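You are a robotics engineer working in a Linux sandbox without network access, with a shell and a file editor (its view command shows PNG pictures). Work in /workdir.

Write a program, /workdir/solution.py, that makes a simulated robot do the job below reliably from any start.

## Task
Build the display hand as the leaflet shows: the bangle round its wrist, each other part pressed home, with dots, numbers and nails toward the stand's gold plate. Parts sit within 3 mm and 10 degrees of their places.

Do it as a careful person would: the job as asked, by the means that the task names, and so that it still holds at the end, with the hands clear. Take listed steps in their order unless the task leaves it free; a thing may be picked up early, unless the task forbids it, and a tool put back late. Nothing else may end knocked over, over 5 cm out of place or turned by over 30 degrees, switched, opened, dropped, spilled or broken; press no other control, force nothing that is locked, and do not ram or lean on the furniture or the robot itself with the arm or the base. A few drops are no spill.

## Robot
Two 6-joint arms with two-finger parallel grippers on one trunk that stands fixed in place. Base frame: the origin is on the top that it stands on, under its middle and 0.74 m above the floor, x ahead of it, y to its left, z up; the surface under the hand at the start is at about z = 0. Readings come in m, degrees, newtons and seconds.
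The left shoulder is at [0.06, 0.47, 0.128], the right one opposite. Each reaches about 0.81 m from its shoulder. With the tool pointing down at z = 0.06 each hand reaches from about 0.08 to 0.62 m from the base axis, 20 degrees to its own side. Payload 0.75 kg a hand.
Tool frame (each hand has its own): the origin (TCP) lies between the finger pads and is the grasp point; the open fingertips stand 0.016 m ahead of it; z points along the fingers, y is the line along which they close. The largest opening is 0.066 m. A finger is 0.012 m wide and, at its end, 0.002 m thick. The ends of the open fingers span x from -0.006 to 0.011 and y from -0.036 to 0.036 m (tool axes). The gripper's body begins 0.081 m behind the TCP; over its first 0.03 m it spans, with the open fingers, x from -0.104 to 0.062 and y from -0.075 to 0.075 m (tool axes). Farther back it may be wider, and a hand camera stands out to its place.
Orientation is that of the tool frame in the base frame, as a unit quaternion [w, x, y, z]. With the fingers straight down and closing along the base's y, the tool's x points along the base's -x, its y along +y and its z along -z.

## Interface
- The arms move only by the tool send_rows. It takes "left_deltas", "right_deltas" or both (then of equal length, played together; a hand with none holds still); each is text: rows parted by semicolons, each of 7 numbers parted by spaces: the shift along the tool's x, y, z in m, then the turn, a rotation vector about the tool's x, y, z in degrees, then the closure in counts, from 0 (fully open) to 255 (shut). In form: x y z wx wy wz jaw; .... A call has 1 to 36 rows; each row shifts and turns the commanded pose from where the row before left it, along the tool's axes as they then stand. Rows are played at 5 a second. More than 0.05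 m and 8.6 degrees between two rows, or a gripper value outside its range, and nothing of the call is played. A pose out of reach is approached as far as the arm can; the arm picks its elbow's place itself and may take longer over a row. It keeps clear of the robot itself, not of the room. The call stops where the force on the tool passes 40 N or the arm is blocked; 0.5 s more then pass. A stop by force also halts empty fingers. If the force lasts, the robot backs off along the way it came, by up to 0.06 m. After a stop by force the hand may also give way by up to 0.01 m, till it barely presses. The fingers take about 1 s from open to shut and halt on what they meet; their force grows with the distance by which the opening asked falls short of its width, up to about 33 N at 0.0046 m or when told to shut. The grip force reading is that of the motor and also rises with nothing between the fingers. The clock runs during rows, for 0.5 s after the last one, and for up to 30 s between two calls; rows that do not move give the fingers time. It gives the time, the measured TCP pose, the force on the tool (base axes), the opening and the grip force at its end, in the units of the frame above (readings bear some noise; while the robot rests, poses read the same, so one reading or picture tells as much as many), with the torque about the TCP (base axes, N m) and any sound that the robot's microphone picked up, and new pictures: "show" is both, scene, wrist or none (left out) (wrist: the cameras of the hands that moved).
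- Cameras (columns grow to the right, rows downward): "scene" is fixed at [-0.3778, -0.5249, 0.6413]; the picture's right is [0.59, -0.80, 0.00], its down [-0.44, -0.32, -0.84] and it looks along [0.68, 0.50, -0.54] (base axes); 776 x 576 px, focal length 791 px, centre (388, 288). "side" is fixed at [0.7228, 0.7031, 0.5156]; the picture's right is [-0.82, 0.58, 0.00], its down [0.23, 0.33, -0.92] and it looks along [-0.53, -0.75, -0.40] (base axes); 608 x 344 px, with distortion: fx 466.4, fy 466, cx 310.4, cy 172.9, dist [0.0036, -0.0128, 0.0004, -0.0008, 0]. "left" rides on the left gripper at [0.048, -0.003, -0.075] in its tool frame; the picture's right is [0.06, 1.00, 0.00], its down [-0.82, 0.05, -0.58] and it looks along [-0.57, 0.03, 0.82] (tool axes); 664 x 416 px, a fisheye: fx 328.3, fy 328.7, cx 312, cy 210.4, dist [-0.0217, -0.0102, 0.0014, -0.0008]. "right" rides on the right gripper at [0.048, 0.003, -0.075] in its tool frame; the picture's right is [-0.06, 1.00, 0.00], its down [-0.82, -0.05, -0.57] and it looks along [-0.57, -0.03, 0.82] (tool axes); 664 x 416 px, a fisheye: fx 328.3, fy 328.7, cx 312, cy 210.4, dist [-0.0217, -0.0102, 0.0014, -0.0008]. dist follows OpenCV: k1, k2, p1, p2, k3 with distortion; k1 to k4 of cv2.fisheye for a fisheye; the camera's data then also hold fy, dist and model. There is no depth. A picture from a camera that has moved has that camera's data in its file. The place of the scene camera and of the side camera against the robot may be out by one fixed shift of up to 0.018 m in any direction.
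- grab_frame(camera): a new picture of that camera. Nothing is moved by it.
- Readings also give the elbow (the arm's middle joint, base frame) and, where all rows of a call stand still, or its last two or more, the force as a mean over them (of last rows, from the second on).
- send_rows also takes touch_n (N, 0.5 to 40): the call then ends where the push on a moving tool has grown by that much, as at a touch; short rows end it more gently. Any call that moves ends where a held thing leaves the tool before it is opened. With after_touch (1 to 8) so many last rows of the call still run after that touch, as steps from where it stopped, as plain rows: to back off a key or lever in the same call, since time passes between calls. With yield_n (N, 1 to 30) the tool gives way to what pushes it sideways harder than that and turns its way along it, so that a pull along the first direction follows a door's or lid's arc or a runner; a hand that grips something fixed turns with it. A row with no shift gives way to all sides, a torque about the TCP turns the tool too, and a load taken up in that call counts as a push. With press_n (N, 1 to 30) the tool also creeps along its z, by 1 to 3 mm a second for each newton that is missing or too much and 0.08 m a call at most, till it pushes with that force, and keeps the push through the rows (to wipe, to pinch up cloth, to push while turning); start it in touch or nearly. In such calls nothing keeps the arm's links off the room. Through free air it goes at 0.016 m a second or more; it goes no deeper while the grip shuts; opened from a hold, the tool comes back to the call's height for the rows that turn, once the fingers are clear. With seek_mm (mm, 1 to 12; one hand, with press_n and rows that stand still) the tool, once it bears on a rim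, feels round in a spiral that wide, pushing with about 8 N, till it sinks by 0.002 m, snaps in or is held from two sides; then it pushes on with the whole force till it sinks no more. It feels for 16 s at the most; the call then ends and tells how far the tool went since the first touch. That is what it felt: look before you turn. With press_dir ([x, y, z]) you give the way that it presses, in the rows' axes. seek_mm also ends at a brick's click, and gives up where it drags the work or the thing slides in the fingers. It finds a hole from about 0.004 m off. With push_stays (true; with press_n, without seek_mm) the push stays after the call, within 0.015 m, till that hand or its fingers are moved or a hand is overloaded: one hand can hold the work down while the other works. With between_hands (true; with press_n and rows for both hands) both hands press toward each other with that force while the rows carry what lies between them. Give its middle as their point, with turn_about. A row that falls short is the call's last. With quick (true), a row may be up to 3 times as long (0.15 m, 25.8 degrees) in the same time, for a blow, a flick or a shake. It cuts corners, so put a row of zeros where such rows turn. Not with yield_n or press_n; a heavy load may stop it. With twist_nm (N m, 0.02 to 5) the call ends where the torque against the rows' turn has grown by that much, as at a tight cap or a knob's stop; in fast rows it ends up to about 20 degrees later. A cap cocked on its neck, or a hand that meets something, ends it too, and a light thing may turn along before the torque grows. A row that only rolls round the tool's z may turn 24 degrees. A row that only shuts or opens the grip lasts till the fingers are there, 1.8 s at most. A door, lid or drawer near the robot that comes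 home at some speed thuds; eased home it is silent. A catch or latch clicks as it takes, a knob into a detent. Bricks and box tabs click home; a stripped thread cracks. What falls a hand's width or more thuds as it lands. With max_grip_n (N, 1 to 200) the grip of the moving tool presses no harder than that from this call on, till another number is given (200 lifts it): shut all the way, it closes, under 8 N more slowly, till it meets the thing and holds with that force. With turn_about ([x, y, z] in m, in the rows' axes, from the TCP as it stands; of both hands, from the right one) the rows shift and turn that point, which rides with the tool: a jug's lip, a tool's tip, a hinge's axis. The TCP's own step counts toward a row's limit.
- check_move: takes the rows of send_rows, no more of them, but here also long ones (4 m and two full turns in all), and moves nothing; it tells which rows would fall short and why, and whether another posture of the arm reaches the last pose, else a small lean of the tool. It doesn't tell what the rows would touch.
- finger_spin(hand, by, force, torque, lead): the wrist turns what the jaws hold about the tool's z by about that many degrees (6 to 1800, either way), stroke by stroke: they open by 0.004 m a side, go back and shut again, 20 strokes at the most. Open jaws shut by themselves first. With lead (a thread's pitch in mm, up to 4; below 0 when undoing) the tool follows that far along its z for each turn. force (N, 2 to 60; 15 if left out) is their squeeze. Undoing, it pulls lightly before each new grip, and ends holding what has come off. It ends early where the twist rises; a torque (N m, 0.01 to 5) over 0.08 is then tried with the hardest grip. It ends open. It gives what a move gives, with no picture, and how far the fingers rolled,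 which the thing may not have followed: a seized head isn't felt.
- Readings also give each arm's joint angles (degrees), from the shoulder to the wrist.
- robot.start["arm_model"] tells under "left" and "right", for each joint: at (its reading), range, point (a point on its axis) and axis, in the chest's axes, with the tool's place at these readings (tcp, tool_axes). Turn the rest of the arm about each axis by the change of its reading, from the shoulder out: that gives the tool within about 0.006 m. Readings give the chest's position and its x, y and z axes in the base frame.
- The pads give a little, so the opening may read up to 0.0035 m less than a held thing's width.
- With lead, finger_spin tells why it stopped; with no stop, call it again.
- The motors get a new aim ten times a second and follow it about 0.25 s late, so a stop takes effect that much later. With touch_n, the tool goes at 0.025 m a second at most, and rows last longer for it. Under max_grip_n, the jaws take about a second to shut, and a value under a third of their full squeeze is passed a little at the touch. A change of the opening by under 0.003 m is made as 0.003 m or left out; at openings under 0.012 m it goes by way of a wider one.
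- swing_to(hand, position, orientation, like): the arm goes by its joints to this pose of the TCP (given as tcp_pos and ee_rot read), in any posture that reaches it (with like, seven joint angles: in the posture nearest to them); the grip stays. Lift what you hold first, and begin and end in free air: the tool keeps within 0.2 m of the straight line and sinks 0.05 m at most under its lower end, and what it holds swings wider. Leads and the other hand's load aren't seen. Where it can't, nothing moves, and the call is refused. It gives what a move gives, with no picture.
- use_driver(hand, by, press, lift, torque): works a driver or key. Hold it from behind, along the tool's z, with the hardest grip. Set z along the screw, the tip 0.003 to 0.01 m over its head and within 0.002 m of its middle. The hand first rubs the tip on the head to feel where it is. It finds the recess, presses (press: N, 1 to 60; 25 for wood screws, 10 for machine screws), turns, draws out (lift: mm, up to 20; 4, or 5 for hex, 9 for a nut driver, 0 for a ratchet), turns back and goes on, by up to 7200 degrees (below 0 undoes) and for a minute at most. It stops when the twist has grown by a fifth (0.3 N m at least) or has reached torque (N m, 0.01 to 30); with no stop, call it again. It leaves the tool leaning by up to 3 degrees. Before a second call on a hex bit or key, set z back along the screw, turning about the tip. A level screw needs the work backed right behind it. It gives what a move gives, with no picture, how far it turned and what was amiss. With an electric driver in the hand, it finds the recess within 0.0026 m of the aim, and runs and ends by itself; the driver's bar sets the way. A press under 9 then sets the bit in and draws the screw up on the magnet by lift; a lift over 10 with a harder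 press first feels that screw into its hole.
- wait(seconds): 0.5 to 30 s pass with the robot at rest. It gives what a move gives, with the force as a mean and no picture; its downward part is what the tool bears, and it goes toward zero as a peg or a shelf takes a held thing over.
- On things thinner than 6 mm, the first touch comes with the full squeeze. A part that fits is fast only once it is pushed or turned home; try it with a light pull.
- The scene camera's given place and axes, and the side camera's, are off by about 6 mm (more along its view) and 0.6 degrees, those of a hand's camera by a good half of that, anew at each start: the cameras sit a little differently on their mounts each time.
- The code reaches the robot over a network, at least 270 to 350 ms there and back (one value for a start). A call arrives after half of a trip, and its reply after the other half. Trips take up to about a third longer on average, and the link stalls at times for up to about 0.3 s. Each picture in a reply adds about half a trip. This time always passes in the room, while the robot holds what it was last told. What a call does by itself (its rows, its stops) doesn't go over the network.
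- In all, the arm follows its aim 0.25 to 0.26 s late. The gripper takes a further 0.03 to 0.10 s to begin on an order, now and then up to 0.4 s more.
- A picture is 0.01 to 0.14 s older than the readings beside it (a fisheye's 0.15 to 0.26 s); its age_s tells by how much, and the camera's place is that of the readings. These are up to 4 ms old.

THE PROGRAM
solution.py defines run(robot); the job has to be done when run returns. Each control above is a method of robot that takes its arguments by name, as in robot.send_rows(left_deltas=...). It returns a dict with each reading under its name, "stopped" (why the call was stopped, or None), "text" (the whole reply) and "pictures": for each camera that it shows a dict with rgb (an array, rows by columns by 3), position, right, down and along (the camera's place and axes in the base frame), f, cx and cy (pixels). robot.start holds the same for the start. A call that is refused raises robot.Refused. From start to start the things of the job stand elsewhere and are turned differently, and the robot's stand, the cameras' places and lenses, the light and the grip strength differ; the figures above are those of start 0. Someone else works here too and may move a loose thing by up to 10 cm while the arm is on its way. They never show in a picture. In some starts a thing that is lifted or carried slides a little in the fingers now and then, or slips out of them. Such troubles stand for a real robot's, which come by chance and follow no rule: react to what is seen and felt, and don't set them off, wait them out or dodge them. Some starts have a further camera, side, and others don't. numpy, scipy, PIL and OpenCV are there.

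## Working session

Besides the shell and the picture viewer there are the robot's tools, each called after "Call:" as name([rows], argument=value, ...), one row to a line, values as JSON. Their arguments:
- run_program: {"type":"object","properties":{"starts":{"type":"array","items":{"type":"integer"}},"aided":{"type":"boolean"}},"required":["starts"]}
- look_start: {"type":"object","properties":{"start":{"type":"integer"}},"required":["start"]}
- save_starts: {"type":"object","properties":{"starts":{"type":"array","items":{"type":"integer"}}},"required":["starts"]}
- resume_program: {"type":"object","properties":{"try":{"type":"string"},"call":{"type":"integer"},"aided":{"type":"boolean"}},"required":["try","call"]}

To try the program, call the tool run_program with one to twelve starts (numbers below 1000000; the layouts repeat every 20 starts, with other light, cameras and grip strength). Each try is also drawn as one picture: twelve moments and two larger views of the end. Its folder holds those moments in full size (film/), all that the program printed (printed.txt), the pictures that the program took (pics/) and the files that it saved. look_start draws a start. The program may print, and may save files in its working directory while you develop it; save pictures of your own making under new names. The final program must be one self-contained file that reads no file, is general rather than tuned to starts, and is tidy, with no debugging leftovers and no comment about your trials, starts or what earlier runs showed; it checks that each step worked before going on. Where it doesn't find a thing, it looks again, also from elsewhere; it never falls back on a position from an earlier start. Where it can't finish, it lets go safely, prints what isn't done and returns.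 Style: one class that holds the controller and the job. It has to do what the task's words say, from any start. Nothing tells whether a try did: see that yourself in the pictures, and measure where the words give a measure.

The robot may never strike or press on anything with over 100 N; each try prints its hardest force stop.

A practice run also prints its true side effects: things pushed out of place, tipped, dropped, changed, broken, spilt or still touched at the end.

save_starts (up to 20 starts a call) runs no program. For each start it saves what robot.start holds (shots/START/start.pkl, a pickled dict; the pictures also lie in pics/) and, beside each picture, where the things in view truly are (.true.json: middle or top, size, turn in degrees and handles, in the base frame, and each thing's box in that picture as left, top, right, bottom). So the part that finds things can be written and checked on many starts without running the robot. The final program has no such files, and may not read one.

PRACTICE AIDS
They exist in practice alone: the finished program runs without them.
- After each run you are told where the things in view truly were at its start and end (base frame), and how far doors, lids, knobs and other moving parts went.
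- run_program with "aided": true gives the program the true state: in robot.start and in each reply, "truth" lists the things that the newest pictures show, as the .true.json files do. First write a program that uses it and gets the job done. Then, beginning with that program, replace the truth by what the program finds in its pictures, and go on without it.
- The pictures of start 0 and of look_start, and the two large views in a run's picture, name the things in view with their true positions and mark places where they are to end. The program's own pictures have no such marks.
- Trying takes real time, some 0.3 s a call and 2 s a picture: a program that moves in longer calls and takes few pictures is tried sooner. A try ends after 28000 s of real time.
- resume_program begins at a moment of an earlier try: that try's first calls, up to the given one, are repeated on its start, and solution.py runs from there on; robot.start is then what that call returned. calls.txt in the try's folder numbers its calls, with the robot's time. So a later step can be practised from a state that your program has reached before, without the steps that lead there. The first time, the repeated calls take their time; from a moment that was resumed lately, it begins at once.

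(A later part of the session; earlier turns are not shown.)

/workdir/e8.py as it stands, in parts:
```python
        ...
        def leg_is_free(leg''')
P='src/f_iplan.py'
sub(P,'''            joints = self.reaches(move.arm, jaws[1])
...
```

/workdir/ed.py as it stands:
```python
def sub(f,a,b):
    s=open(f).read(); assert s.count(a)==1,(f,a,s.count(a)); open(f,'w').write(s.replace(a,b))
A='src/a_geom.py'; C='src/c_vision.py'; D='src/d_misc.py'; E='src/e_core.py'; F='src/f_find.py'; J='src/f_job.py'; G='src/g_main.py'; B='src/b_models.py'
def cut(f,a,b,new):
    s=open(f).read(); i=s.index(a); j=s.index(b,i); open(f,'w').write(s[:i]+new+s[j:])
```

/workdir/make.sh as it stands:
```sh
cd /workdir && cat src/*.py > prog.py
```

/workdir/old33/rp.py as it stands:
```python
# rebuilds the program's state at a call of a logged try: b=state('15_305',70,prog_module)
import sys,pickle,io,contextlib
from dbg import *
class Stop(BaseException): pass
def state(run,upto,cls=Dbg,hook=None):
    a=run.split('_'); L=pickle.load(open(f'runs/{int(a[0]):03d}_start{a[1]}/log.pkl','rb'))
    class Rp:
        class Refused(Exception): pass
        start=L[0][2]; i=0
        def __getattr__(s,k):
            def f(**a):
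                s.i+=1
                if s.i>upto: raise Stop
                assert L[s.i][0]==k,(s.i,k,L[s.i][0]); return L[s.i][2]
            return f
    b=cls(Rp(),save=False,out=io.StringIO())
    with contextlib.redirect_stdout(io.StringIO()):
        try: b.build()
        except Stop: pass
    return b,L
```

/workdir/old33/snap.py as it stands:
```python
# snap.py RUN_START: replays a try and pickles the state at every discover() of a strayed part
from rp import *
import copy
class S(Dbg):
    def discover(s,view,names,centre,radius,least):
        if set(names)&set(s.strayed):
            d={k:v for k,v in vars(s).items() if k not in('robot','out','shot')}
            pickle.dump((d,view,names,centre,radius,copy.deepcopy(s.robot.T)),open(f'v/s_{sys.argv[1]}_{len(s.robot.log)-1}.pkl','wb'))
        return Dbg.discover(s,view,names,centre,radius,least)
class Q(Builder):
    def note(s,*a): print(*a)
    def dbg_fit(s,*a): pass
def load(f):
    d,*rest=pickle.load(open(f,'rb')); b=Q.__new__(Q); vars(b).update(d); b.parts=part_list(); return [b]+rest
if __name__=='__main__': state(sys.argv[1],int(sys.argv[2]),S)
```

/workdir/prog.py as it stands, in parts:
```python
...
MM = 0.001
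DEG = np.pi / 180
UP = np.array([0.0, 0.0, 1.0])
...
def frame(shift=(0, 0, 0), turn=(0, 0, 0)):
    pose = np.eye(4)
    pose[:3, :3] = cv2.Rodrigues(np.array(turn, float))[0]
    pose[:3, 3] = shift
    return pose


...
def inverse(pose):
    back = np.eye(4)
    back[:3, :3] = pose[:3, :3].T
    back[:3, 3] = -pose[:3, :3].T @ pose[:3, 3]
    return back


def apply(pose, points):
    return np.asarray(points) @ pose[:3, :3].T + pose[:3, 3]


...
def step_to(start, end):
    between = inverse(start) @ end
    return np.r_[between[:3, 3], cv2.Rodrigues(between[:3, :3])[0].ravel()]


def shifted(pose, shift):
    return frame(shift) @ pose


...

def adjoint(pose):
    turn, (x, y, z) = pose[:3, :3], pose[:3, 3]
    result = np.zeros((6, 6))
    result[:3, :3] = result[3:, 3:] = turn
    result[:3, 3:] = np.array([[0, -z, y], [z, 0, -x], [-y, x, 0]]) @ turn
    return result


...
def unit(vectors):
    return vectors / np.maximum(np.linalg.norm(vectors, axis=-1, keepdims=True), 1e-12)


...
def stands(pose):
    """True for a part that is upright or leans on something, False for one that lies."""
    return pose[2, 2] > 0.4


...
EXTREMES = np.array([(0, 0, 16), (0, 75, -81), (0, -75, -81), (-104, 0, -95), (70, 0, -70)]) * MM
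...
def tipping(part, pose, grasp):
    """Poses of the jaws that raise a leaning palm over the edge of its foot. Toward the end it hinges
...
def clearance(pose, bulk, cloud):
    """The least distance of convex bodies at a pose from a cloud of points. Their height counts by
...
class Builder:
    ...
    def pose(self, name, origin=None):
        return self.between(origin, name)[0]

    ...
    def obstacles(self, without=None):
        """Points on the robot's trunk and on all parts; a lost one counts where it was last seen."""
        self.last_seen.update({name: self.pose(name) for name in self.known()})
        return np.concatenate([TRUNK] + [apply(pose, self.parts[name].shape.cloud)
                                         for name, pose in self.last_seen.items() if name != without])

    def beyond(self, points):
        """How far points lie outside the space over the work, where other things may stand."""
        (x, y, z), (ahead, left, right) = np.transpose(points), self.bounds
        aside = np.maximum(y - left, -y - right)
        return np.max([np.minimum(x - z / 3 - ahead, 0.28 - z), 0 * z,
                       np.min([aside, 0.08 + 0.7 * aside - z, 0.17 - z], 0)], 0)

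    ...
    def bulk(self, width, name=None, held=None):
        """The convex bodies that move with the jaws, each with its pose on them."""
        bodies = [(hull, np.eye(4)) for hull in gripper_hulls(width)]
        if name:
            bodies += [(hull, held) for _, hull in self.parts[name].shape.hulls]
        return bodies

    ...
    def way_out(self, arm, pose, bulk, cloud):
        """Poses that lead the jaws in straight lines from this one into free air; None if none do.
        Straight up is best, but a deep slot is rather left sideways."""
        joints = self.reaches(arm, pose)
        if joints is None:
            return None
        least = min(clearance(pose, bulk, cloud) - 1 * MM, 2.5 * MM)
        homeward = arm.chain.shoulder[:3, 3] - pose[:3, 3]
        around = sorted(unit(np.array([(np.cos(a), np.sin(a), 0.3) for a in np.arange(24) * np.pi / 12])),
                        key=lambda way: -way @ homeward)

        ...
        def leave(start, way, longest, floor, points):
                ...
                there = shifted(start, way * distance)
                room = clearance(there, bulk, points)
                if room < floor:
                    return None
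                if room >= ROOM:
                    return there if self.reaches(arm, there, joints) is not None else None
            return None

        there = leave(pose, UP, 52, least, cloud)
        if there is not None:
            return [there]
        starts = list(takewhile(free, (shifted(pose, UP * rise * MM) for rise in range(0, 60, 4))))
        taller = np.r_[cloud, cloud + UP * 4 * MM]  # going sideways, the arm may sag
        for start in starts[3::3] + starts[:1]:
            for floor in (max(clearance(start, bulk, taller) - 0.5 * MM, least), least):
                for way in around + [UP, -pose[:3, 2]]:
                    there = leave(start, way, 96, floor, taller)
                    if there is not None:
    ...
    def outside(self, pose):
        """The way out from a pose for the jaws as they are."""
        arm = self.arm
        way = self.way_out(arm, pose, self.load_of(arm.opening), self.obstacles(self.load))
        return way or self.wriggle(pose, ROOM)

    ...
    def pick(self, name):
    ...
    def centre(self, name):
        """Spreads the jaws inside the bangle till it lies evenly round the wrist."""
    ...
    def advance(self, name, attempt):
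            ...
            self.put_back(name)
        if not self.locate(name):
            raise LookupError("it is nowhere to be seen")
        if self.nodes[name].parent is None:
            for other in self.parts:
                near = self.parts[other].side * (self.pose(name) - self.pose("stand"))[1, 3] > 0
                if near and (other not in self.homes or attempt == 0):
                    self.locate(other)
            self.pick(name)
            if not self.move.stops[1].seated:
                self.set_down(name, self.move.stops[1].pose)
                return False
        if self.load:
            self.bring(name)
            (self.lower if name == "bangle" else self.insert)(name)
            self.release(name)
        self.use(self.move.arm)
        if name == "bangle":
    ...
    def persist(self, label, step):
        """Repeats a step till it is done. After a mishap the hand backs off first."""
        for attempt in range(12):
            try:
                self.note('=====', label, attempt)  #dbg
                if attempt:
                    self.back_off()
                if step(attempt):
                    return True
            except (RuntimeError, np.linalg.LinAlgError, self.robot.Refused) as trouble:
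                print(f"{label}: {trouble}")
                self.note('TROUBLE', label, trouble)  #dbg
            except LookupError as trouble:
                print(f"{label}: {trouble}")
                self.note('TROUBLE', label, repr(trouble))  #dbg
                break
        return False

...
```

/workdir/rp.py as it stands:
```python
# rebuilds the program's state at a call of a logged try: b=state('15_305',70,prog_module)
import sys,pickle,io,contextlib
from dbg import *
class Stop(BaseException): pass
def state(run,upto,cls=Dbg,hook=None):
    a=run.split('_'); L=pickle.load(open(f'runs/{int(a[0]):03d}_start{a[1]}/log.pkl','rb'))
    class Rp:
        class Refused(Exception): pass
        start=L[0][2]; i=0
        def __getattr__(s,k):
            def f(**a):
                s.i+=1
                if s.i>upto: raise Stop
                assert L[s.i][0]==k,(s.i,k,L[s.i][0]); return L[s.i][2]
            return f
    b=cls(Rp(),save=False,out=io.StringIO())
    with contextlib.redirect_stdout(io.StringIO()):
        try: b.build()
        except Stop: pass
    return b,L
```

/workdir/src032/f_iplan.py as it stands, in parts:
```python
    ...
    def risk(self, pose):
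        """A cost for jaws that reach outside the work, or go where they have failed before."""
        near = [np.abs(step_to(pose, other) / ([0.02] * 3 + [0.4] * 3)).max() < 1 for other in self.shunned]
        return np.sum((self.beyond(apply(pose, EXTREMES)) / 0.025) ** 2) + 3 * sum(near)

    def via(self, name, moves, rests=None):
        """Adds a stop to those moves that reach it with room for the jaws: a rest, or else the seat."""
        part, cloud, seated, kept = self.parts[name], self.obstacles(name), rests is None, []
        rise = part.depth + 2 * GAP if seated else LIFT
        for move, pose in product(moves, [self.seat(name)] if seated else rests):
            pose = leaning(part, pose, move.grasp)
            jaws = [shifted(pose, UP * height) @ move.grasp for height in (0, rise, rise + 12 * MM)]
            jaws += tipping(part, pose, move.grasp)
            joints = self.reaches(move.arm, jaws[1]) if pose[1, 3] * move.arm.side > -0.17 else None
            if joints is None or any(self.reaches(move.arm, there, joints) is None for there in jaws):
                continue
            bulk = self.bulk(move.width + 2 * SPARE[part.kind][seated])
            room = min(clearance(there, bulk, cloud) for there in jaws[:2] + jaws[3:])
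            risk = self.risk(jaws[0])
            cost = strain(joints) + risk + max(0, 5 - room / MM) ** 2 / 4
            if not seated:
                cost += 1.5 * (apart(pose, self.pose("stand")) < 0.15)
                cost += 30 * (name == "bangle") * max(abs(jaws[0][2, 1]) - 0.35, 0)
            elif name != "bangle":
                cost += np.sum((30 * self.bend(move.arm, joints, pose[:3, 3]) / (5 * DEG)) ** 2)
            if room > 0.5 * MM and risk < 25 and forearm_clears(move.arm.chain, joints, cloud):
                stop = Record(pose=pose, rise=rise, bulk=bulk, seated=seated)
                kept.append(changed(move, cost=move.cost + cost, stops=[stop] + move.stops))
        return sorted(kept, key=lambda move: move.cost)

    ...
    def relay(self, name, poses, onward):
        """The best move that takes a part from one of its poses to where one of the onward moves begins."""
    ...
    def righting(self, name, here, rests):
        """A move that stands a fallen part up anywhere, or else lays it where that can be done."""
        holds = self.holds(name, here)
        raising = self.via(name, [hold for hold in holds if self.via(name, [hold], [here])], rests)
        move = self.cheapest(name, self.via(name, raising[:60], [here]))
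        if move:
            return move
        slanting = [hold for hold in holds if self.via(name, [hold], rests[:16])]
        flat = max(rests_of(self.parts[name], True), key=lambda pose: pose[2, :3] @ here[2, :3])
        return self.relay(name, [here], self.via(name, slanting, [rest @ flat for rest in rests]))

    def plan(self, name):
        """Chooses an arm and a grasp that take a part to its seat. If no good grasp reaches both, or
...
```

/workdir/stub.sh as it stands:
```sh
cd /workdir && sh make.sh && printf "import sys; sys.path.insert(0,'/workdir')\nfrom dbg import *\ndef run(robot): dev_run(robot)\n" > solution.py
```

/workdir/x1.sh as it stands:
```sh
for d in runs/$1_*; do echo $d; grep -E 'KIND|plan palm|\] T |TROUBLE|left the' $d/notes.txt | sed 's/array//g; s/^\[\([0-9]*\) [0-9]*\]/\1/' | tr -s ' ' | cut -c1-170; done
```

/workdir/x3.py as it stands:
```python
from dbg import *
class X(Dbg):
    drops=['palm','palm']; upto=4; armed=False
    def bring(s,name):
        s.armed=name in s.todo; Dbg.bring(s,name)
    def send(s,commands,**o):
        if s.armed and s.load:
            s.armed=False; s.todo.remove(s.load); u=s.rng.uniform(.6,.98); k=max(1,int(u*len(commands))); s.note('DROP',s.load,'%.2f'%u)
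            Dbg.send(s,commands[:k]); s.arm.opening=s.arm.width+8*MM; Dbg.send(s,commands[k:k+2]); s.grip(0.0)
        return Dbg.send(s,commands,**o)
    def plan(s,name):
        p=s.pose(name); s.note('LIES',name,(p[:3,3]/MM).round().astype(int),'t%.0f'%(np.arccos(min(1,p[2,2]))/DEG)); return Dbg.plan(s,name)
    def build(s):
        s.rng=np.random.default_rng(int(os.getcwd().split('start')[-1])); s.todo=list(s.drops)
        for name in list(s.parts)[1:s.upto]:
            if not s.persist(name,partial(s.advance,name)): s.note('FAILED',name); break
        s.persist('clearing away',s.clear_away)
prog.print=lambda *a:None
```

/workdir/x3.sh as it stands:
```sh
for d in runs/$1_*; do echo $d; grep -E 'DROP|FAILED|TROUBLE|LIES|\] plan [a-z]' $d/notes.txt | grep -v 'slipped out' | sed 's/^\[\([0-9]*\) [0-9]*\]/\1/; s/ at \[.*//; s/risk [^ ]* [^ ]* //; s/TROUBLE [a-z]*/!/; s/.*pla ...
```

View /workdir/v/m.png

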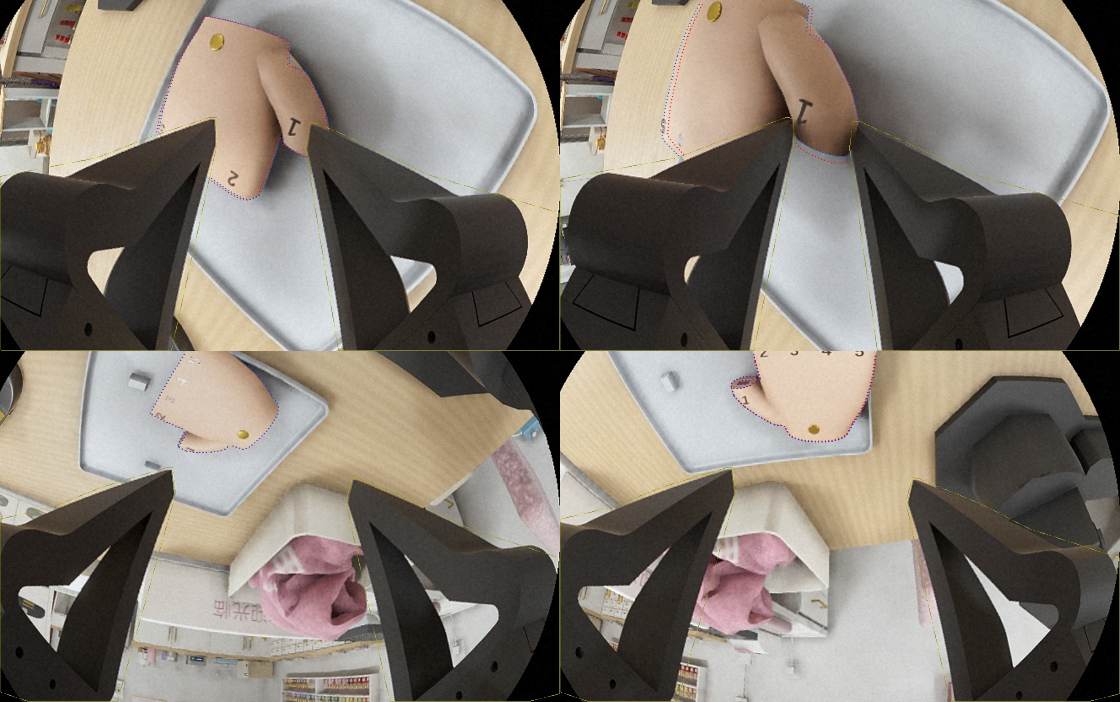

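```bash
cd /workdir && cat > t79.py <<'E'
import sys,functools,os
from rp import *
from x3 import X
print=functools.partial(__builtins__.print,file=sys.stderr)
class S(X):
    def withdraw(s):
        if 'palm' in s.strayed and s.load is None and 'palm' not in s.found and not stands(s.pose(s.arm.jaws)@frame(turn=(np.pi,0,0))@frame(turn=(0,0,0))) or ('palm' in s.strayed and s.pose(s.arm.jaws)[2,2]>-0.6):
            pickle.dump(({k:v for k,v in vars(s).items() if k not in('robot','out','shot')},),open(f'v/w_{sys.argv[1]}_{len(s.robot.log)-1}.pkl','wb'))
            j=s.pose(s.arm.jaws); print(len(s.robot.log)-1,'jaws',j[:3,3]/MM,'z',j[:3,2].round(2),'y',j[:3,1].round(2),'q',s.arm.joints/DEG,'way',[(inverse(j)@p)[:3,3]/MM for p in s.outside(j)],'palm',s.last_seen['palm'][:3,3]/MM)
        X.withdraw(s)
cwd=os.getcwd; os.getcwd=lambda:'start'+sys.argv[1].split('_')[1]
state(sys.argv[1],int(sys.argv[2]),S)
E
(python3 t79.py 34_1109 239 & python3 t79.py 34_1118 375; wait) 2>&1 | tr -s ' '
```

```text
248 jaws [244.9 233.1 54.7] z [ 0.1 0.9 -0.4] y [-0.9 0.3 0.4] q [ 67.2 35.1 95.3 -24.4 108.9 131.1] way [array([-9.6, 5. , -5.3]), array([ 6.5, 49.7, -26.4])] palm [205.4 283.4 3.9]
249 jaws [197.3 220.3 80.7] z [ 0.1 0.9 -0.5] y [-0.9 0.3 0.4] q [ 73.6 31.1 96.1 -19.2 113.1 135.2] way [array([-3.2, 1.6, -1.8])] palm [205.4 283.4 3.9]
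237 jaws [341.1 329.1 57.1] z [-0.9 -0.1 -0.4] y [ 0.2 -0.9 -0.3] q [ 16.3 38.6 87.6 17.6 116.4 -138.4] way [array([-10.1, -3.7, -5.3]), array([ -9.7, -95.6, -1.8])] palm [292. 368.7 5.7]
238 jaws [319.9 415.2 95.4] z [-0.9 -0.1 -0.5] y [ 0.2 -0.9 -0.3] q [ 6.1 28.4 97.4 7.9 118.3 -147.6] way [array([-3.4, -1.2, -1.8])] palm [292. 368.7 5.7]
370 jaws [245.5 233.9 52.8] z [-0. 0.9 -0.4] y [-0.8 0.2 0.6] q [ 65. 38. 92. -21.5 112.8 123.9] way [array([-8.8, 6.7, -4.8]), array([-64.1, -19.5, 13.8])] palm [204.6 285.7 4.8]
371 jaws [298.9 264.2 82.7] z [-0. 0.9 -0.4] y [-0.8 0.2 0.6] q [ 57.3 34.4 91.8 -29.2 113.7 116.4] way [array([-2.9, 2.2, -1.6])] palm [204.6 285.7 4.8]
```

```bash
cd /workdir && python3 - <<'E'
from ed import *
P='src/f_iplan.py'
sub(A,'''def adjoint(pose):''','''def resembles(pose, other):
    return np.all(np.abs(step_to(pose, other)) < [20 * MM] * 3 + [23 * DEG] * 3)


def adjoint(pose):''')
sub(P,'''        near = [np.abs(step_to(pose, other) / ([0.02] * 3 + [0.4] * 3)).max() < 1 for other in self.shunned]
        return np.sum((self.beyond(apply(pose, EXTREMES)) / 0.025) ** 2) + 3 * sum(near)
''','''        failures = sum(resembles(pose, other) for other in self.shunned)
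        return np.sum((self.beyond(apply(pose, EXTREMES)) / 0.025) ** 2) + 3 * failures
''')
sub(P,'''        return self.relay(name, [here], self.via(name, slanting, [rest @ flat for rest in rests]))
''','''        lying = [rest @ flat for rest in rests if not resembles(rest @ flat, here)]
        return self.relay(name, [here], self.via(name, slanting, lying))
''')
sub(E,'''        Straight up is best, but a deep slot is rather left sideways."""''','''        Straight up is best, or backward for nearly level jaws, but a deep slot is rather left sideways."""''')
sub(E,'''        there = leave(pose, UP, 52, least, cloud)
''','''        there = leave(pose, UP if pose[2, 2] < -0.55 else -pose[:3, 2], 52, least, cloud)
''')
sub(G,"for attempt in range(12):","for attempt in range(16):")
E
sh make.sh; cat > t80.py <<'E'
from snap import *
import glob
for f in sorted(glob.glob('v/w_*.pkl')):
    s,=load(f); j=s.pose(s.arm.jaws); print(f,[(inverse(j)@p)[:3,3]/MM for p in s.outside(j)], np.array([clearance(j@frame((0,0,-d*MM)),s.bulk(s.arm.opening),s.obstacles()) for d in range(0,60,8)])/MM)
E
python3 t80.py | tr -s ' '
```

```text
v/w_34_1109_237.pkl [array([-10.1, -3.7, -5.3]), array([ -9.7, -95.6, -1.8])] [-1.2 3.9 6.6 8.4 10.1 11.9 13.7 15.5]
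v/w_34_1109_238.pkl [array([ 0., 0., -4.])] [16.9 20. 23.5 28. 29.8 31.6 33.4 35.2]
v/w_34_1118_248.pkl [array([-9.6, 5. , -5.3]), array([ 6.5, 49.7, -26.4])] [-0.8 3.5 5.4 7.1 8.9 10.6 12.4 13.6]
v/w_34_1118_249.pkl [array([ 0., -0., -4.])] [15.2 16.9 18.7 20.5 22.3 24.1 25.8 27.6]
v/w_34_1118_370.pkl [array([-8.8, 6.7, -4.8]), array([-64.1, -19.5, 13.8])] [ 0.4 2. 3.6 5.2 6.8 8.4 10. 11.3]
v/w_34_1118_371.pkl [array([ 0., 0., -4.])] [15.3 16.9 18.5 20.1 21.7 23.3 24.9 26.5]
```

```bash
cd /workdir && python3 - <<'E'
from ed import *
sub(E,'''UP if pose[2, 2] < -0.55 else -pose[:3, 2], 52''','''UP if pose[2, 2] < -0.55 else unit(UP - 2 * pose[:3, 2]), 52''')
E
sh make.sh; python3 t80.py | tr -s ' ' | cut -c1-100
```

```text
v/w_34_1109_237.pkl [array([-10.1, -3.7, -5.3]), array([ -9.7, -95.6, -1.8])] [-1.2 3.9 6.6 8.4 10.1
v/w_34_1109_238.pkl [array([-1.3, -0.5, -3.8])] [16.9 20. 23.5 28. 29.8 31.6 33.4 35.2]
v/w_34_1118_248.pkl [array([-12.3, 6.4, -37.5])] [-0.8 3.5 5.4 7.1 8.9 10.6 12.4 13.6]
v/w_34_1118_249.pkl [array([-1.2, 0.6, -3.8])] [15.2 16.9 18.7 20.5 22.3 24.1 25.8 27.6]
v/w_34_1118_370.pkl [array([-12.5, 9.5, -41.1])] [ 0.4 2. 3.6 5.2 6.8 8.4 10. 11.3]
v/w_34_1118_371.pkl [array([-1.1, 0.9, -3.7])] [15.3 16.9 18.5 20.1 21.7 23.3 24.9 26.5]
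```

```bash
cd /workdir && python3 - <<'E'
from ed import *
P='src/f_iplan.py'
sub(E,'''UP if pose[2, 2] < -0.55 else unit(UP - 2 * pose[:3, 2]), 52''','''retreat(pose), 52''')
sub(E,'''        Straight up is best, or backward for nearly level jaws, but a deep slot is rather left sideways."""''','''        A short retreat is best; a deep slot is rather left sideways."""''')
s=open(B).read().rstrip('\n')+'''


def retreat(jaws):
    """The direction in which the jaws best leave a part: up, or backward if they are nearly level."""
    return UP if jaws[2, 2] < -0.55 else unit(UP - 2 * jaws[:3, 2])


'''
open(B,'w').write(s)
sub(P,'''            jaws += tipping(part, pose, move.grasp)
''','''            tipped = tipping(part, pose, move.grasp)
            jaws += tipped + [shifted(last, 45 * MM * retreat(last)) for last in tipped[-1:]]
''')
E
sh make.sh; cat t76.py; cat > t81.py <<'E'
from snap import *
import time
for n in (158,204,250):
    s,=load(f'v/p_33_809_{n}.pkl'); t=time.time()
    try: s.plan('palm')
    except RuntimeError as e: print(e)
    print(n,'%.0f s'%(time.time()-t))
E
python3 t81.py | tr -s ' ' | cut -c1-200
```

```text
from fake import *
import prog
name=sys.argv[2]; sys.argv=sys.argv[:2]
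for n in eval(sys.argv[1]):
    rb=Fake(n); b=rb.b=Blind(rb); b.out=open('/dev/null','w'); b.aid(); rng=np.random.default_rng(n); a=b.arm=b.arms['left']
    for k in list(b.parts)[1:list(b.parts).index(name)]: b.snapped=True; b.perch(k); b.built.append(k)
    part=b.parts[name]; p=b.pose(name); rs=[r for r in rests_of(part,True) if not stands(r)]; cl=b.obstacles(name); out=[]
    bas=[t for t in rb.start['truth'] if 'basket' in t['name']]
    for _ in range(40):
        while True:
            u=rng.uniform()**3; c=(1-u)*p[:2,3]+u*b.pose('stand')[:2,3]+rng.normal(size=2)*.055
            q=rs[rng.integers(len(rs))]; q=shifted(q,np.r_[c,0]-apply(q,part.shape.cloud.mean(0))*(1,1,0)); pts=apply(q,part.shape.cloud)[:,:2]
            if cdist(cl[:,:2],pts).min()>0.003 and cdist([(.06,.47)],pts).min()>.1 and not (bas and pts[:,1].max()>bas[0]['centre'][1]-.075): break
        b.place(name,None,q,doubt(1,1,1,1,1,1)); b.strayed[name]=p; b.found.add(name)
        H=b.holds(name,q); ok=b.via(name,H,[q])
        if ok: out.append('.' if ok[0].cost<12 else ':')
        else:
            re=[h for h in H if b.reaches(h.arm,q@h.grasp) is not None]
            out.append('R' if not re else 'B' if min(b.risk(q@h.grasp) for h in re)>=25 else 'C')
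    print(n,''.join(out),flush=True)
plan RELAY [13.1 13.2 13.4 13.4]
plan palm cost 12.45 risk 2.3 0.0 left TO [284.4 363.8 20.4] up 0.50 at [-61.6 9.6 43.7] z [ 0.6 -0.8 0. ] y [0.8 0.5 0.3] q [ 40.9 24. 104.4 -29.7 91. 92.7]
158 17 s
plan RELAY [9.3 9.3 9.5 9.5]
plan palm cost 8.58 risk 0.0 0.0 left TO [284.4 363.8 20.4] up 0.50 at [-61.6 9.6 43.7] z [ 0.6 -0.8 0. ] y [0.8 0.5 0.3] q [ 40.9 24.1 104.3 -29.7 91.1 92.7]
204 15 s
plan palm cost 0.82 risk 0.0 0.0 left at [-2. 0. 85.] z [-0. 0. -1.] y [-0. -1. 0.] q [61.5 28.2 66. -1.7 88.7 14.8]
250 0 s
```

Call:
run_program(starts=[1109,1229,1249,1202])

```text
start 1109: the program ran to its end; ended at 818 s after 326 calls; force stops 0; side effects: none; picture: runs/035_start1109/film.png
truly, at the start (base frame, m): hand stand middle [0.288, 0.046, 0.017], turned 130.0 degrees; jade bangle middle [0.278, 0.365, 0.01], turned -100.0 degrees; wrist piece middle [0.261, 0.266, 0.032], turned -100.0 degrees; palm piece middle [0.373, 0.299, 0.046], turned -100.0 degrees; thumb piece middle [0.368, -0.229, 0.031], turned -85.0 degrees; index finger piece middle [0.359, -0.119, 0.038], turned -85.0 degrees; middle finger piece middle [0.372, -0.266, 0.044], turned -85.0 degrees; ring finger piece middle [0.362, -0.155, 0.041], turned -85.0 degrees; little finger piece middle [0.365, -0.192, 0.033], turned -85.0 degrees; red nail tip middle [0.272, -0.163, 0.021], turned -85.0 degrees; pink nail tip middle [0.281, -0.274, 0.021], turned -85.0 degrees; gold nail tip middle [0.268, -0.126, 0.021], turned -85.0 degrees; purple nail tip middle [0.275, -0.2, 0.021], turned -85.0 degrees; teal nail tip middle [0.278, -0.237, 0.021], turned -85.0 degrees; white finger tray middle [0.315, -0.197, 0.009], turned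 -85.0 degrees; grey hand part tray middle [0.314, 0.31, 0.006], turned -100.0 degrees
truly, at the end (base frame, m): hand stand middle [0.288, 0.046, 0.017], turned 130.0 degrees; jade bangle middle [0.287, 0.043, 0.024], turned 122.0 degrees; wrist piece middle [0.288, 0.046, 0.046], turned 130.0 degrees; palm piece middle [0.295, 0.037, 0.1], turned 131.0 degrees; thumb piece middle [0.368, -0.229, 0.031], turned -85.0 degrees; index finger piece middle [0.359, -0.119, 0.038], turned -85.0 degrees; middle finger piece middle [0.372, -0.266, 0.044], turned -85.0 degrees; ring finger piece middle [0.362, -0.155, 0.041], turned -85.0 degrees; little finger piece middle [0.365, -0.192, 0.033], turned -85.0 degrees; red nail tip middle [0.272, -0.163, 0.021], turned -85.0 degrees; pink nail tip middle [0.281, -0.274, 0.021], turned -85.0 degrees; gold nail tip middle [0.268, -0.126, 0.021], turned -85.0 degrees; purple nail tip middle [0.275, -0.2, 0.021], turned -85.0 degrees; teal nail tip middle [0.278, -0.237, 0.021], turned -85.0 degrees; grey hand part tray middle [0.314, 0.311, 0.006], turned -99.0 degrees; white finger tray middle [0.315, -0.197, 0.009], turned -85.0 degrees

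start 1229: the program ran to its end; ended at 1015 s after 403 calls; force stops 0; side effects: none; picture: runs/035_start1229/film.png
truly, at the start (base frame, m): hand stand middle [0.288, 0.046, 0.017], turned 130.0 degrees; jade bangle middle [0.278, 0.365, 0.01], turned -100.0 degrees; wrist piece middle [0.261, 0.266, 0.032], turned -100.0 degrees; palm piece middle [0.373, 0.299, 0.046], turned -100.0 degrees; thumb piece middle [0.368, -0.229, 0.031], turned -85.0 degrees; index finger piece middle [0.359, -0.119, 0.038], turned -85.0 degrees; middle finger piece middle [0.372, -0.266, 0.044], turned -85.0 degrees; ring finger piece middle [0.362, -0.155, 0.041], turned -85.0 degrees; little finger piece middle [0.365, -0.192, 0.033], turned -85.0 degrees; red nail tip middle [0.272, -0.163, 0.021], turned -85.0 degrees; pink nail tip middle [0.281, -0.274, 0.021], turned -85.0 degrees; gold nail tip middle [0.268, -0.126, 0.021], turned -85.0 degrees; purple nail tip middle [0.275, -0.2, 0.021], turned -85.0 degrees; teal nail tip middle [0.278, -0.237, 0.021], turned -85.0 degrees; white finger tray middle [0.315, -0.197, 0.009], turned -85.0 degrees; display hand leaflet middle [0.587, -0.081, 0.133], turned -102.0 degrees
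truly, at the end (base frame, m): hand stand middle [0.288, 0.046, 0.017], turned 130.0 degrees; jade bangle middle [0.287, 0.048, 0.024], turned 96.0 degrees; wrist piece middle [0.287, 0.046, 0.046], turned 130.0 degrees; palm piece middle [0.295, 0.037, 0.1], turned 130.0 degrees; thumb piece middle [0.368, -0.229, 0.031], turned -85.0 degrees; index finger piece middle [0.359, -0.119, 0.038], turned -85.0 degrees; middle finger piece middle [0.372, -0.266, 0.044], turned -85.0 degrees; ring finger piece middle [0.362, -0.155, 0.041], turned -85.0 degrees; little finger piece middle [0.365, -0.192, 0.033], turned -85.0 degrees; red nail tip middle [0.272, -0.163, 0.021], turned -85.0 degrees; pink nail tip middle [0.281, -0.274, 0.021], turned -85.0 degrees; gold nail tip middle [0.268, -0.126, 0.021], turned -85.0 degrees; purple nail tip middle [0.275, -0.2, 0.021], turned -85.0 degrees; teal nail tip middle [0.278, -0.237, 0.021], turned -85.0 degrees; grey hand part tray middle [0.314, 0.305, 0.006], turned -99.0 degrees; white finger tray middle [0.315, -0.197, 0.009], turned -85.0 degrees

start 1249: the program ran to its end; ended at 2306 s after 714 calls; force stops 0; side effects: none; picture: runs/035_start1249/film.png
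truly, at the start (base frame, m): hand stand middle [0.288, 0.046, 0.017], turned 129.0 degrees; jade bangle middle [0.278, 0.365, 0.01], turned -100.0 degrees; wrist piece middle [0.261, 0.266, 0.032], turned -100.0 degrees; palm piece middle [0.373, 0.299, 0.046], turned -100.0 degrees; thumb piece middle [0.368, -0.229, 0.031], turned -85.0 degrees; index finger piece middle [0.359, -0.119, 0.038], turned -85.0 degrees; middle finger piece middle [0.371, -0.266, 0.044], turned -85.0 degrees; ring finger piece middle [0.362, -0.156, 0.041], turned -85.0 degrees; little finger piece middle [0.365, -0.192, 0.033], turned -85.0 degrees; red nail tip middle [0.272, -0.163, 0.021], turned -85.0 degrees; pink nail tip middle [0.281, -0.274, 0.021], turned -85.0 degrees; gold nail tip middle [0.268, -0.127, 0.021], turned -85.0 degrees; purple nail tip middle [0.275, -0.2, 0.021], turned -85.0 degrees; teal nail tip middle [0.278, -0.237, 0.021], turned -85.0 degrees; white finger tray middle [0.315, -0.197, 0.009], turned -85.0 degrees; display hand leaflet middle [0.587, -0.081, 0.133], turned -102.0 degrees
truly, at the end (base frame, m): hand stand middle [0.288, 0.046, 0.017], turned 130.0 degrees; jade bangle middle [0.285, 0.042, 0.024], turned 85.0 degrees; wrist piece middle [0.287, 0.045, 0.046], turned 130.0 degrees; palm piece middle [0.295, 0.036, 0.1], turned 130.0 degrees; thumb piece middle [0.368, -0.229, 0.031], turned -85.0 degrees; index finger piece middle [0.359, -0.119, 0.038], turned -85.0 degrees; middle finger piece middle [0.371, -0.266, 0.044], turned -85.0 degrees; ring finger piece middle [0.362, -0.156, 0.041], turned -85.0 degrees; little finger piece middle [0.365, -0.192, 0.033], turned -85.0 degrees; red nail tip middle [0.272, -0.163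, 0.021], turned -85.0 degrees; pink nail tip middle [0.281, -0.274, 0.021], turned -85.0 degrees; gold nail tip middle [0.268, -0.127, 0.021], turned -85.0 degrees; purple nail tip middle [0.275, -0.2, 0.021], turned -85.0 degrees; teal nail tip middle [0.278, -0.237, 0.021], turned -85.0 degrees; grey hand part tray middle [0.314, 0.313, 0.006], turned -99.0 degrees; white finger tray middle [0.315, -0.197, 0.009], turned -85.0 degrees

start 1202: the program ran to its end; ended at 1137 s after 482 calls; force stops 0; side effects: none; picture: runs/035_start1202/film.png
truly, at the start (base frame, m): hand stand middle [0.151, 0.002, 0.017], turned -5.0 degrees; jade bangle middle [0.19, 0.317, 0.01], turned -96.0 degrees; wrist piece middle [0.179, 0.218, 0.032], turned -96.0 degrees; palm piece middle [0.289, 0.258, 0.046], turned -96.0 degrees; thumb piece middle [0.284, -0.275, 0.031], turned -87.0 degrees; index finger piece middle [0.278, -0.164, 0.038], turned -87.0 degrees; middle finger piece middle [0.285, -0.312, 0.044], turned -87.0 degrees; ring finger piece middle [0.28, -0.201, 0.041], turned -87.0 degrees; little finger piece middle [0.282, -0.238, 0.033], turned -87.0 degrees; red nail tip middle [0.189, -0.205, 0.021], turned -87.0 degrees; pink nail tip middle [0.195, -0.316, 0.021], turned -87.0 degrees; gold nail tip middle [0.188, -0.168, 0.021], turned -87.0 degrees; purple nail tip middle [0.191, -0.242, 0.021], turned -87.0 degrees; teal nail tip middle [0.193, -0.279, 0.021], turned -87.0 degrees; grey hand part tray middle [0.23, 0.265, 0.006], turned -96.0 degrees; display hand leaflet middle [0.485, -0.222, 0.133], turned -86.0 degrees
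truly, at the end (base frame, m): hand stand middle [0.151, 0.002, 0.017], turned -5.0 degrees; jade bangle middle [0.151, 0.003, 0.024], turned 75.0 degrees; wrist piece middle [0.151, 0.003, 0.046], turned -4.0 degrees; palm piece middle [0.139, 0.004, 0.1], turned -4.0 degrees; thumb piece middle [0.284, -0.275, 0.031], turned -87.0 degrees; index finger piece middle [0.278, -0.164, 0.038], turned -87.0 degrees; middle finger piece middle [0.285, -0.312, 0.044], turned -87.0 degrees; ring finger piece middle [0.28, -0.201, 0.041], turned -87.0 degrees; little finger piece middle [0.282, -0.238, 0.033], turned -87.0 degrees; red nail tip middle [0.189, -0.205, 0.021], turned -87.0 degrees; pink nail tip middle [0.195, -0.316, 0.021], turned -87.0 degrees; gold nail tip middle [0.188, -0.168, 0.021], turned -87.0 degrees; purple nail tip middle [0.191, -0.242, 0.021], turned -87.0 degrees; teal nail tip middle [0.193, -0.279, 0.021], turned -87.0 degrees; grey hand part tray middle [0.23, 0.265, 0.006], turned -96.0 degrees; white finger tray middle [0.232, -0.24, 0.009], turned -87.0 degrees
```

```bash
cd /workdir && sh x3.sh 035
```

```text
runs/035_start1109
22 [268 264 4] t0;c1.00 ;67 [285 363 4] t0;c2.62 ;77 ! the jaws do not get to it;79 [285 364 4] t0;c2.67 ;134 [378 286 4] t0;c0.93 ;148 DROP palm 0.77;165 [317 184 20] t84;c9.58 TO -0.10;206 [285 362 25] t96;c8.77 TO 0.50;253 [285 393 4] t0;c0.68 ;265 DROP palm 0.68;281 [355 125 -1] t1;c2.17 ;
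runs/035_start1202
22 [177 220 4] t0;c0.77 ;63 [186 320 5] t0;c3.12 ;116 [284 250 4] t0;c0.82 ;127 DROP palm 0.62;143 [241 220 25] t97;c7.21 TO -0.10;185 [193 316 24] t89;c6.76 TO 0.50;230 [229 334 25] t96;c9.16 TO 0.50;276 [189 366 25] t96;c8.18 TO 0.50;322 [219 350 8] t10;c1.02 ;334 DROP palm 0.73;350 [201 152 36] t105;c6.59 TO -0.10;393 [189 319 24] t88;c6.53 TO 0.50;439 [224 361 9] t12;c0.98 ;
runs/035_start1229
22 [268 264 4] t0;c1.00 ;63 [285 363 4] t0;c2.53 ;100 [378 286 4] t0;c0.94 ;112 DROP palm 0.71;128 [325 182 19] t82;c9.96 TO 0.50;178 [284 386 5] t0;c0.71 ;191 DROP palm 0.91;207 [427 131 20] t97;c11.92 TO -0.10;252 [287 362 24] t97;c10.20 TO 0.50;288 [284 404 37] t108;c9.06 TO 0.50;312 [246 421 33] t106;c8.44 TO 0.50;358 [265 336 4] t0;c0.69 ;
runs/035_start1249
28 [268 264 4] t0;c1.00 ;74 [285 362 4] t0;c2.44 ;115 [378 286 4] t0;c0.94 ;127 DROP palm 0.60;143 [357 154 20] t83;c9.67 TO -0.10;154 ! the jaws missed it;170 [332 169 21] t84;c9.79 TO -0.10;180 ! the jaws missed it;193 [319 182 20] t83;c8.28 TO -0.10;203 ! the jaws missed it;216 [281 189 19] t83;c9.71 TO -0.10;226 ! the jaws missed it;239 [256 186 20] t82;c9.99 TO -0.10;249 ! the jaws missed it;269 [224 170 20] t81;c10.06 TO -0.10;312 [285 361 24] t96;c8.70 TO 0.50;359 [289 399 8] t13;c0.71 ;370 DROP palm 0.72;389 [390 140 27] t97;c11.96 TO -0.10;423 [375 190 40] t110;c6.60 TO -0.10;468 [269 349 24] t93;c12.14 TO 0.50;496 [270 392 25] t93;c6.14 TO -0.10;537 [285 361 24] t94;c13.51 TO 0.50;584 [277 357 25] t97;c9.49 TO 0.50;629 [260 362 3] t0;c0.77 ;
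```

```bash
cd /workdir && for s in 1109 1229 1249; do grep -E "bangle at|shifted bangle|seated bangle|shifted stand" runs/035_start$s/notes.txt | tr -s ' ' | cut -c1-110; grep -oE "^\[[0-9]+\] look.*ban [0-9./]+" runs/035_start$s/notes.txt | sed 's/look.*ban//' | awk '{split($2,a,"/"); if(a[2]>60) printf "%s%s ",$1,$2}' | cut -c1-900; echo; done
```

```text
[119 230] shifted bangle 0.75 -> 0.90 [-3. 2.5 6.9 5.1 2. 0. ]
[119 230] seated bangle [-3. 2.5 6.9 5.1 2. 0. ] False
[119 230] bangle at [-3. 2.5 6.9 5.1 2. 0. ]
[122 235] shifted bangle 0.45 -> 0.89 [ 2.3 -4.2 -4.7 -5.6 1. -0.1]
[134 260] bangle at [-0.1 -0.9 1.5 0.9 0.2 -0. ]
[162 356] shifted bangle 0.41 -> 0.81 [-2.7 2.8 -3.4 1.3 1.7 -0. ]
[13]0.95/149/0.0 [19]0.93/192/0.0 [22]0.95/132/0.4 [25]0.97/172/0.5 [70]0.90/283/0.7 [82]0.93/282/0.4 [91]0.87/280/13.0 [95]0.82/264/0.4 [100]0.86/265/0.2 [119]0.90/106/7.9 [122]0.89/229/6.7 [134]0.92/128/2.0 [159]0.71/62/1.1 [162]0.81/110/5.2 [168]0.85/145/1.6 [177]0.64/63/0.3 [275]0.90/113/0.4 [278]0.71/77/0.2 [284]0.86/133/0.3 [295]0.85/138/0.3 [298]0.89/83/0.3 [303]0.80/75/0.2 [324]0.84/122/0.7 

[100 186] seated bangle [ 1.2 -0.4 0.6 1. -0. 0. ] False
[100 186] bangle at [ 1.2 -0.4 0.6 1. -0. 0. ]
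[210 557] shifted bangle 0.80 -> 0.93 [-0.3 -2.5 1.2 0. -0.5 -0. ]
[378 975] shifted bangle 0.71 -> 0.85 [ 0.8 -0.2 2.3 5.5 -1.6 0. ]
[13]0.93/149/0.1 [19]0.95/186/0.0 [22]0.93/126/0.7 [25]0.94/164/0.4 [66]0.89/324/0.7 [74]0.87/286/13.7 [78]0.80/282/0.6 [83]0.84/285/0.2 [100]0.84/184/1.5 [122]0.74/81/0.6 [125]0.58/104/0.3 [132]0.83/95/0.2 [145]0.78/72/0.1 [172]0.70/61/0.2 [201]0.79/120/0.2 [373]0.87/93/1.4 [378]0.85/80/2.4 [401]0.85/133/1.1 

[115 224] seated bangle [ 0.4 -0.9 -0.1 0.2 -0.5 0. ] False
[115 224] bangle at [ 0.4 -0.9 -0.1 0.2 -0.5 0. ]
[137 275] shifted bangle 0.24 -> 0.69 [-0.3 4.2 3.5 -0.9 2. -0. ]
[13]0.94/139/0.0 [19]0.93/191/0.0 [22]0.94/139/0.3 [28]0.93/134/0.3 [31]0.97/159/0.5 [77]0.91/278/0.5 [89]0.88/252/13.9 [93]0.80/253/0.6 [98]0.88/252/0.3 [115]0.87/193/1.0 [137]0.69/73/5.5 [146]0.77/85/1.0 [161]0.82/75/0.4 [164]0.79/74/0.3 [170]0.75/70/0.2 [173]0.74/120/0.3 [190]0.68/117/0.3 [196]0.92/96/0.4 [213]0.79/125/0.4 [219]0.80/146/0.4 [236]0.81/110/0.3 [242]0.72/158/0.4 [256]0.84/66/0.2 [259]0.83/102/0.2 [265]0.62/62/0.3 [273]0.77/103/0.3 [380]0.88/113/0.4 [383]0.85/137/0.3 [411]0.88/109/0.3 [417]0.87/136/0.4 [633]0.79/66/0.2 [645]0.87/92/0.1 [650]0.84/111/0.6 [668]0.82/107/0.4 [677]0.84/117/0.5 [688]0.79/114/0.3 [712]0.78/118/0.3 
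```

```bash
cd /workdir && python3 - <<'E'
from ed import *
sub(G,'''            self.pick(name)
''','''            if name == "palm" and name in self.strayed and stands(self.pose(name)):
                self.centre("bangle")  # which a falling palm may have shifted
            self.pick(name)
''')
E
sh stub.sh; awk 'length>110 && !/#dbg$/' prog.py; cp prog.py prog036.py
```

```text
(no output)
```

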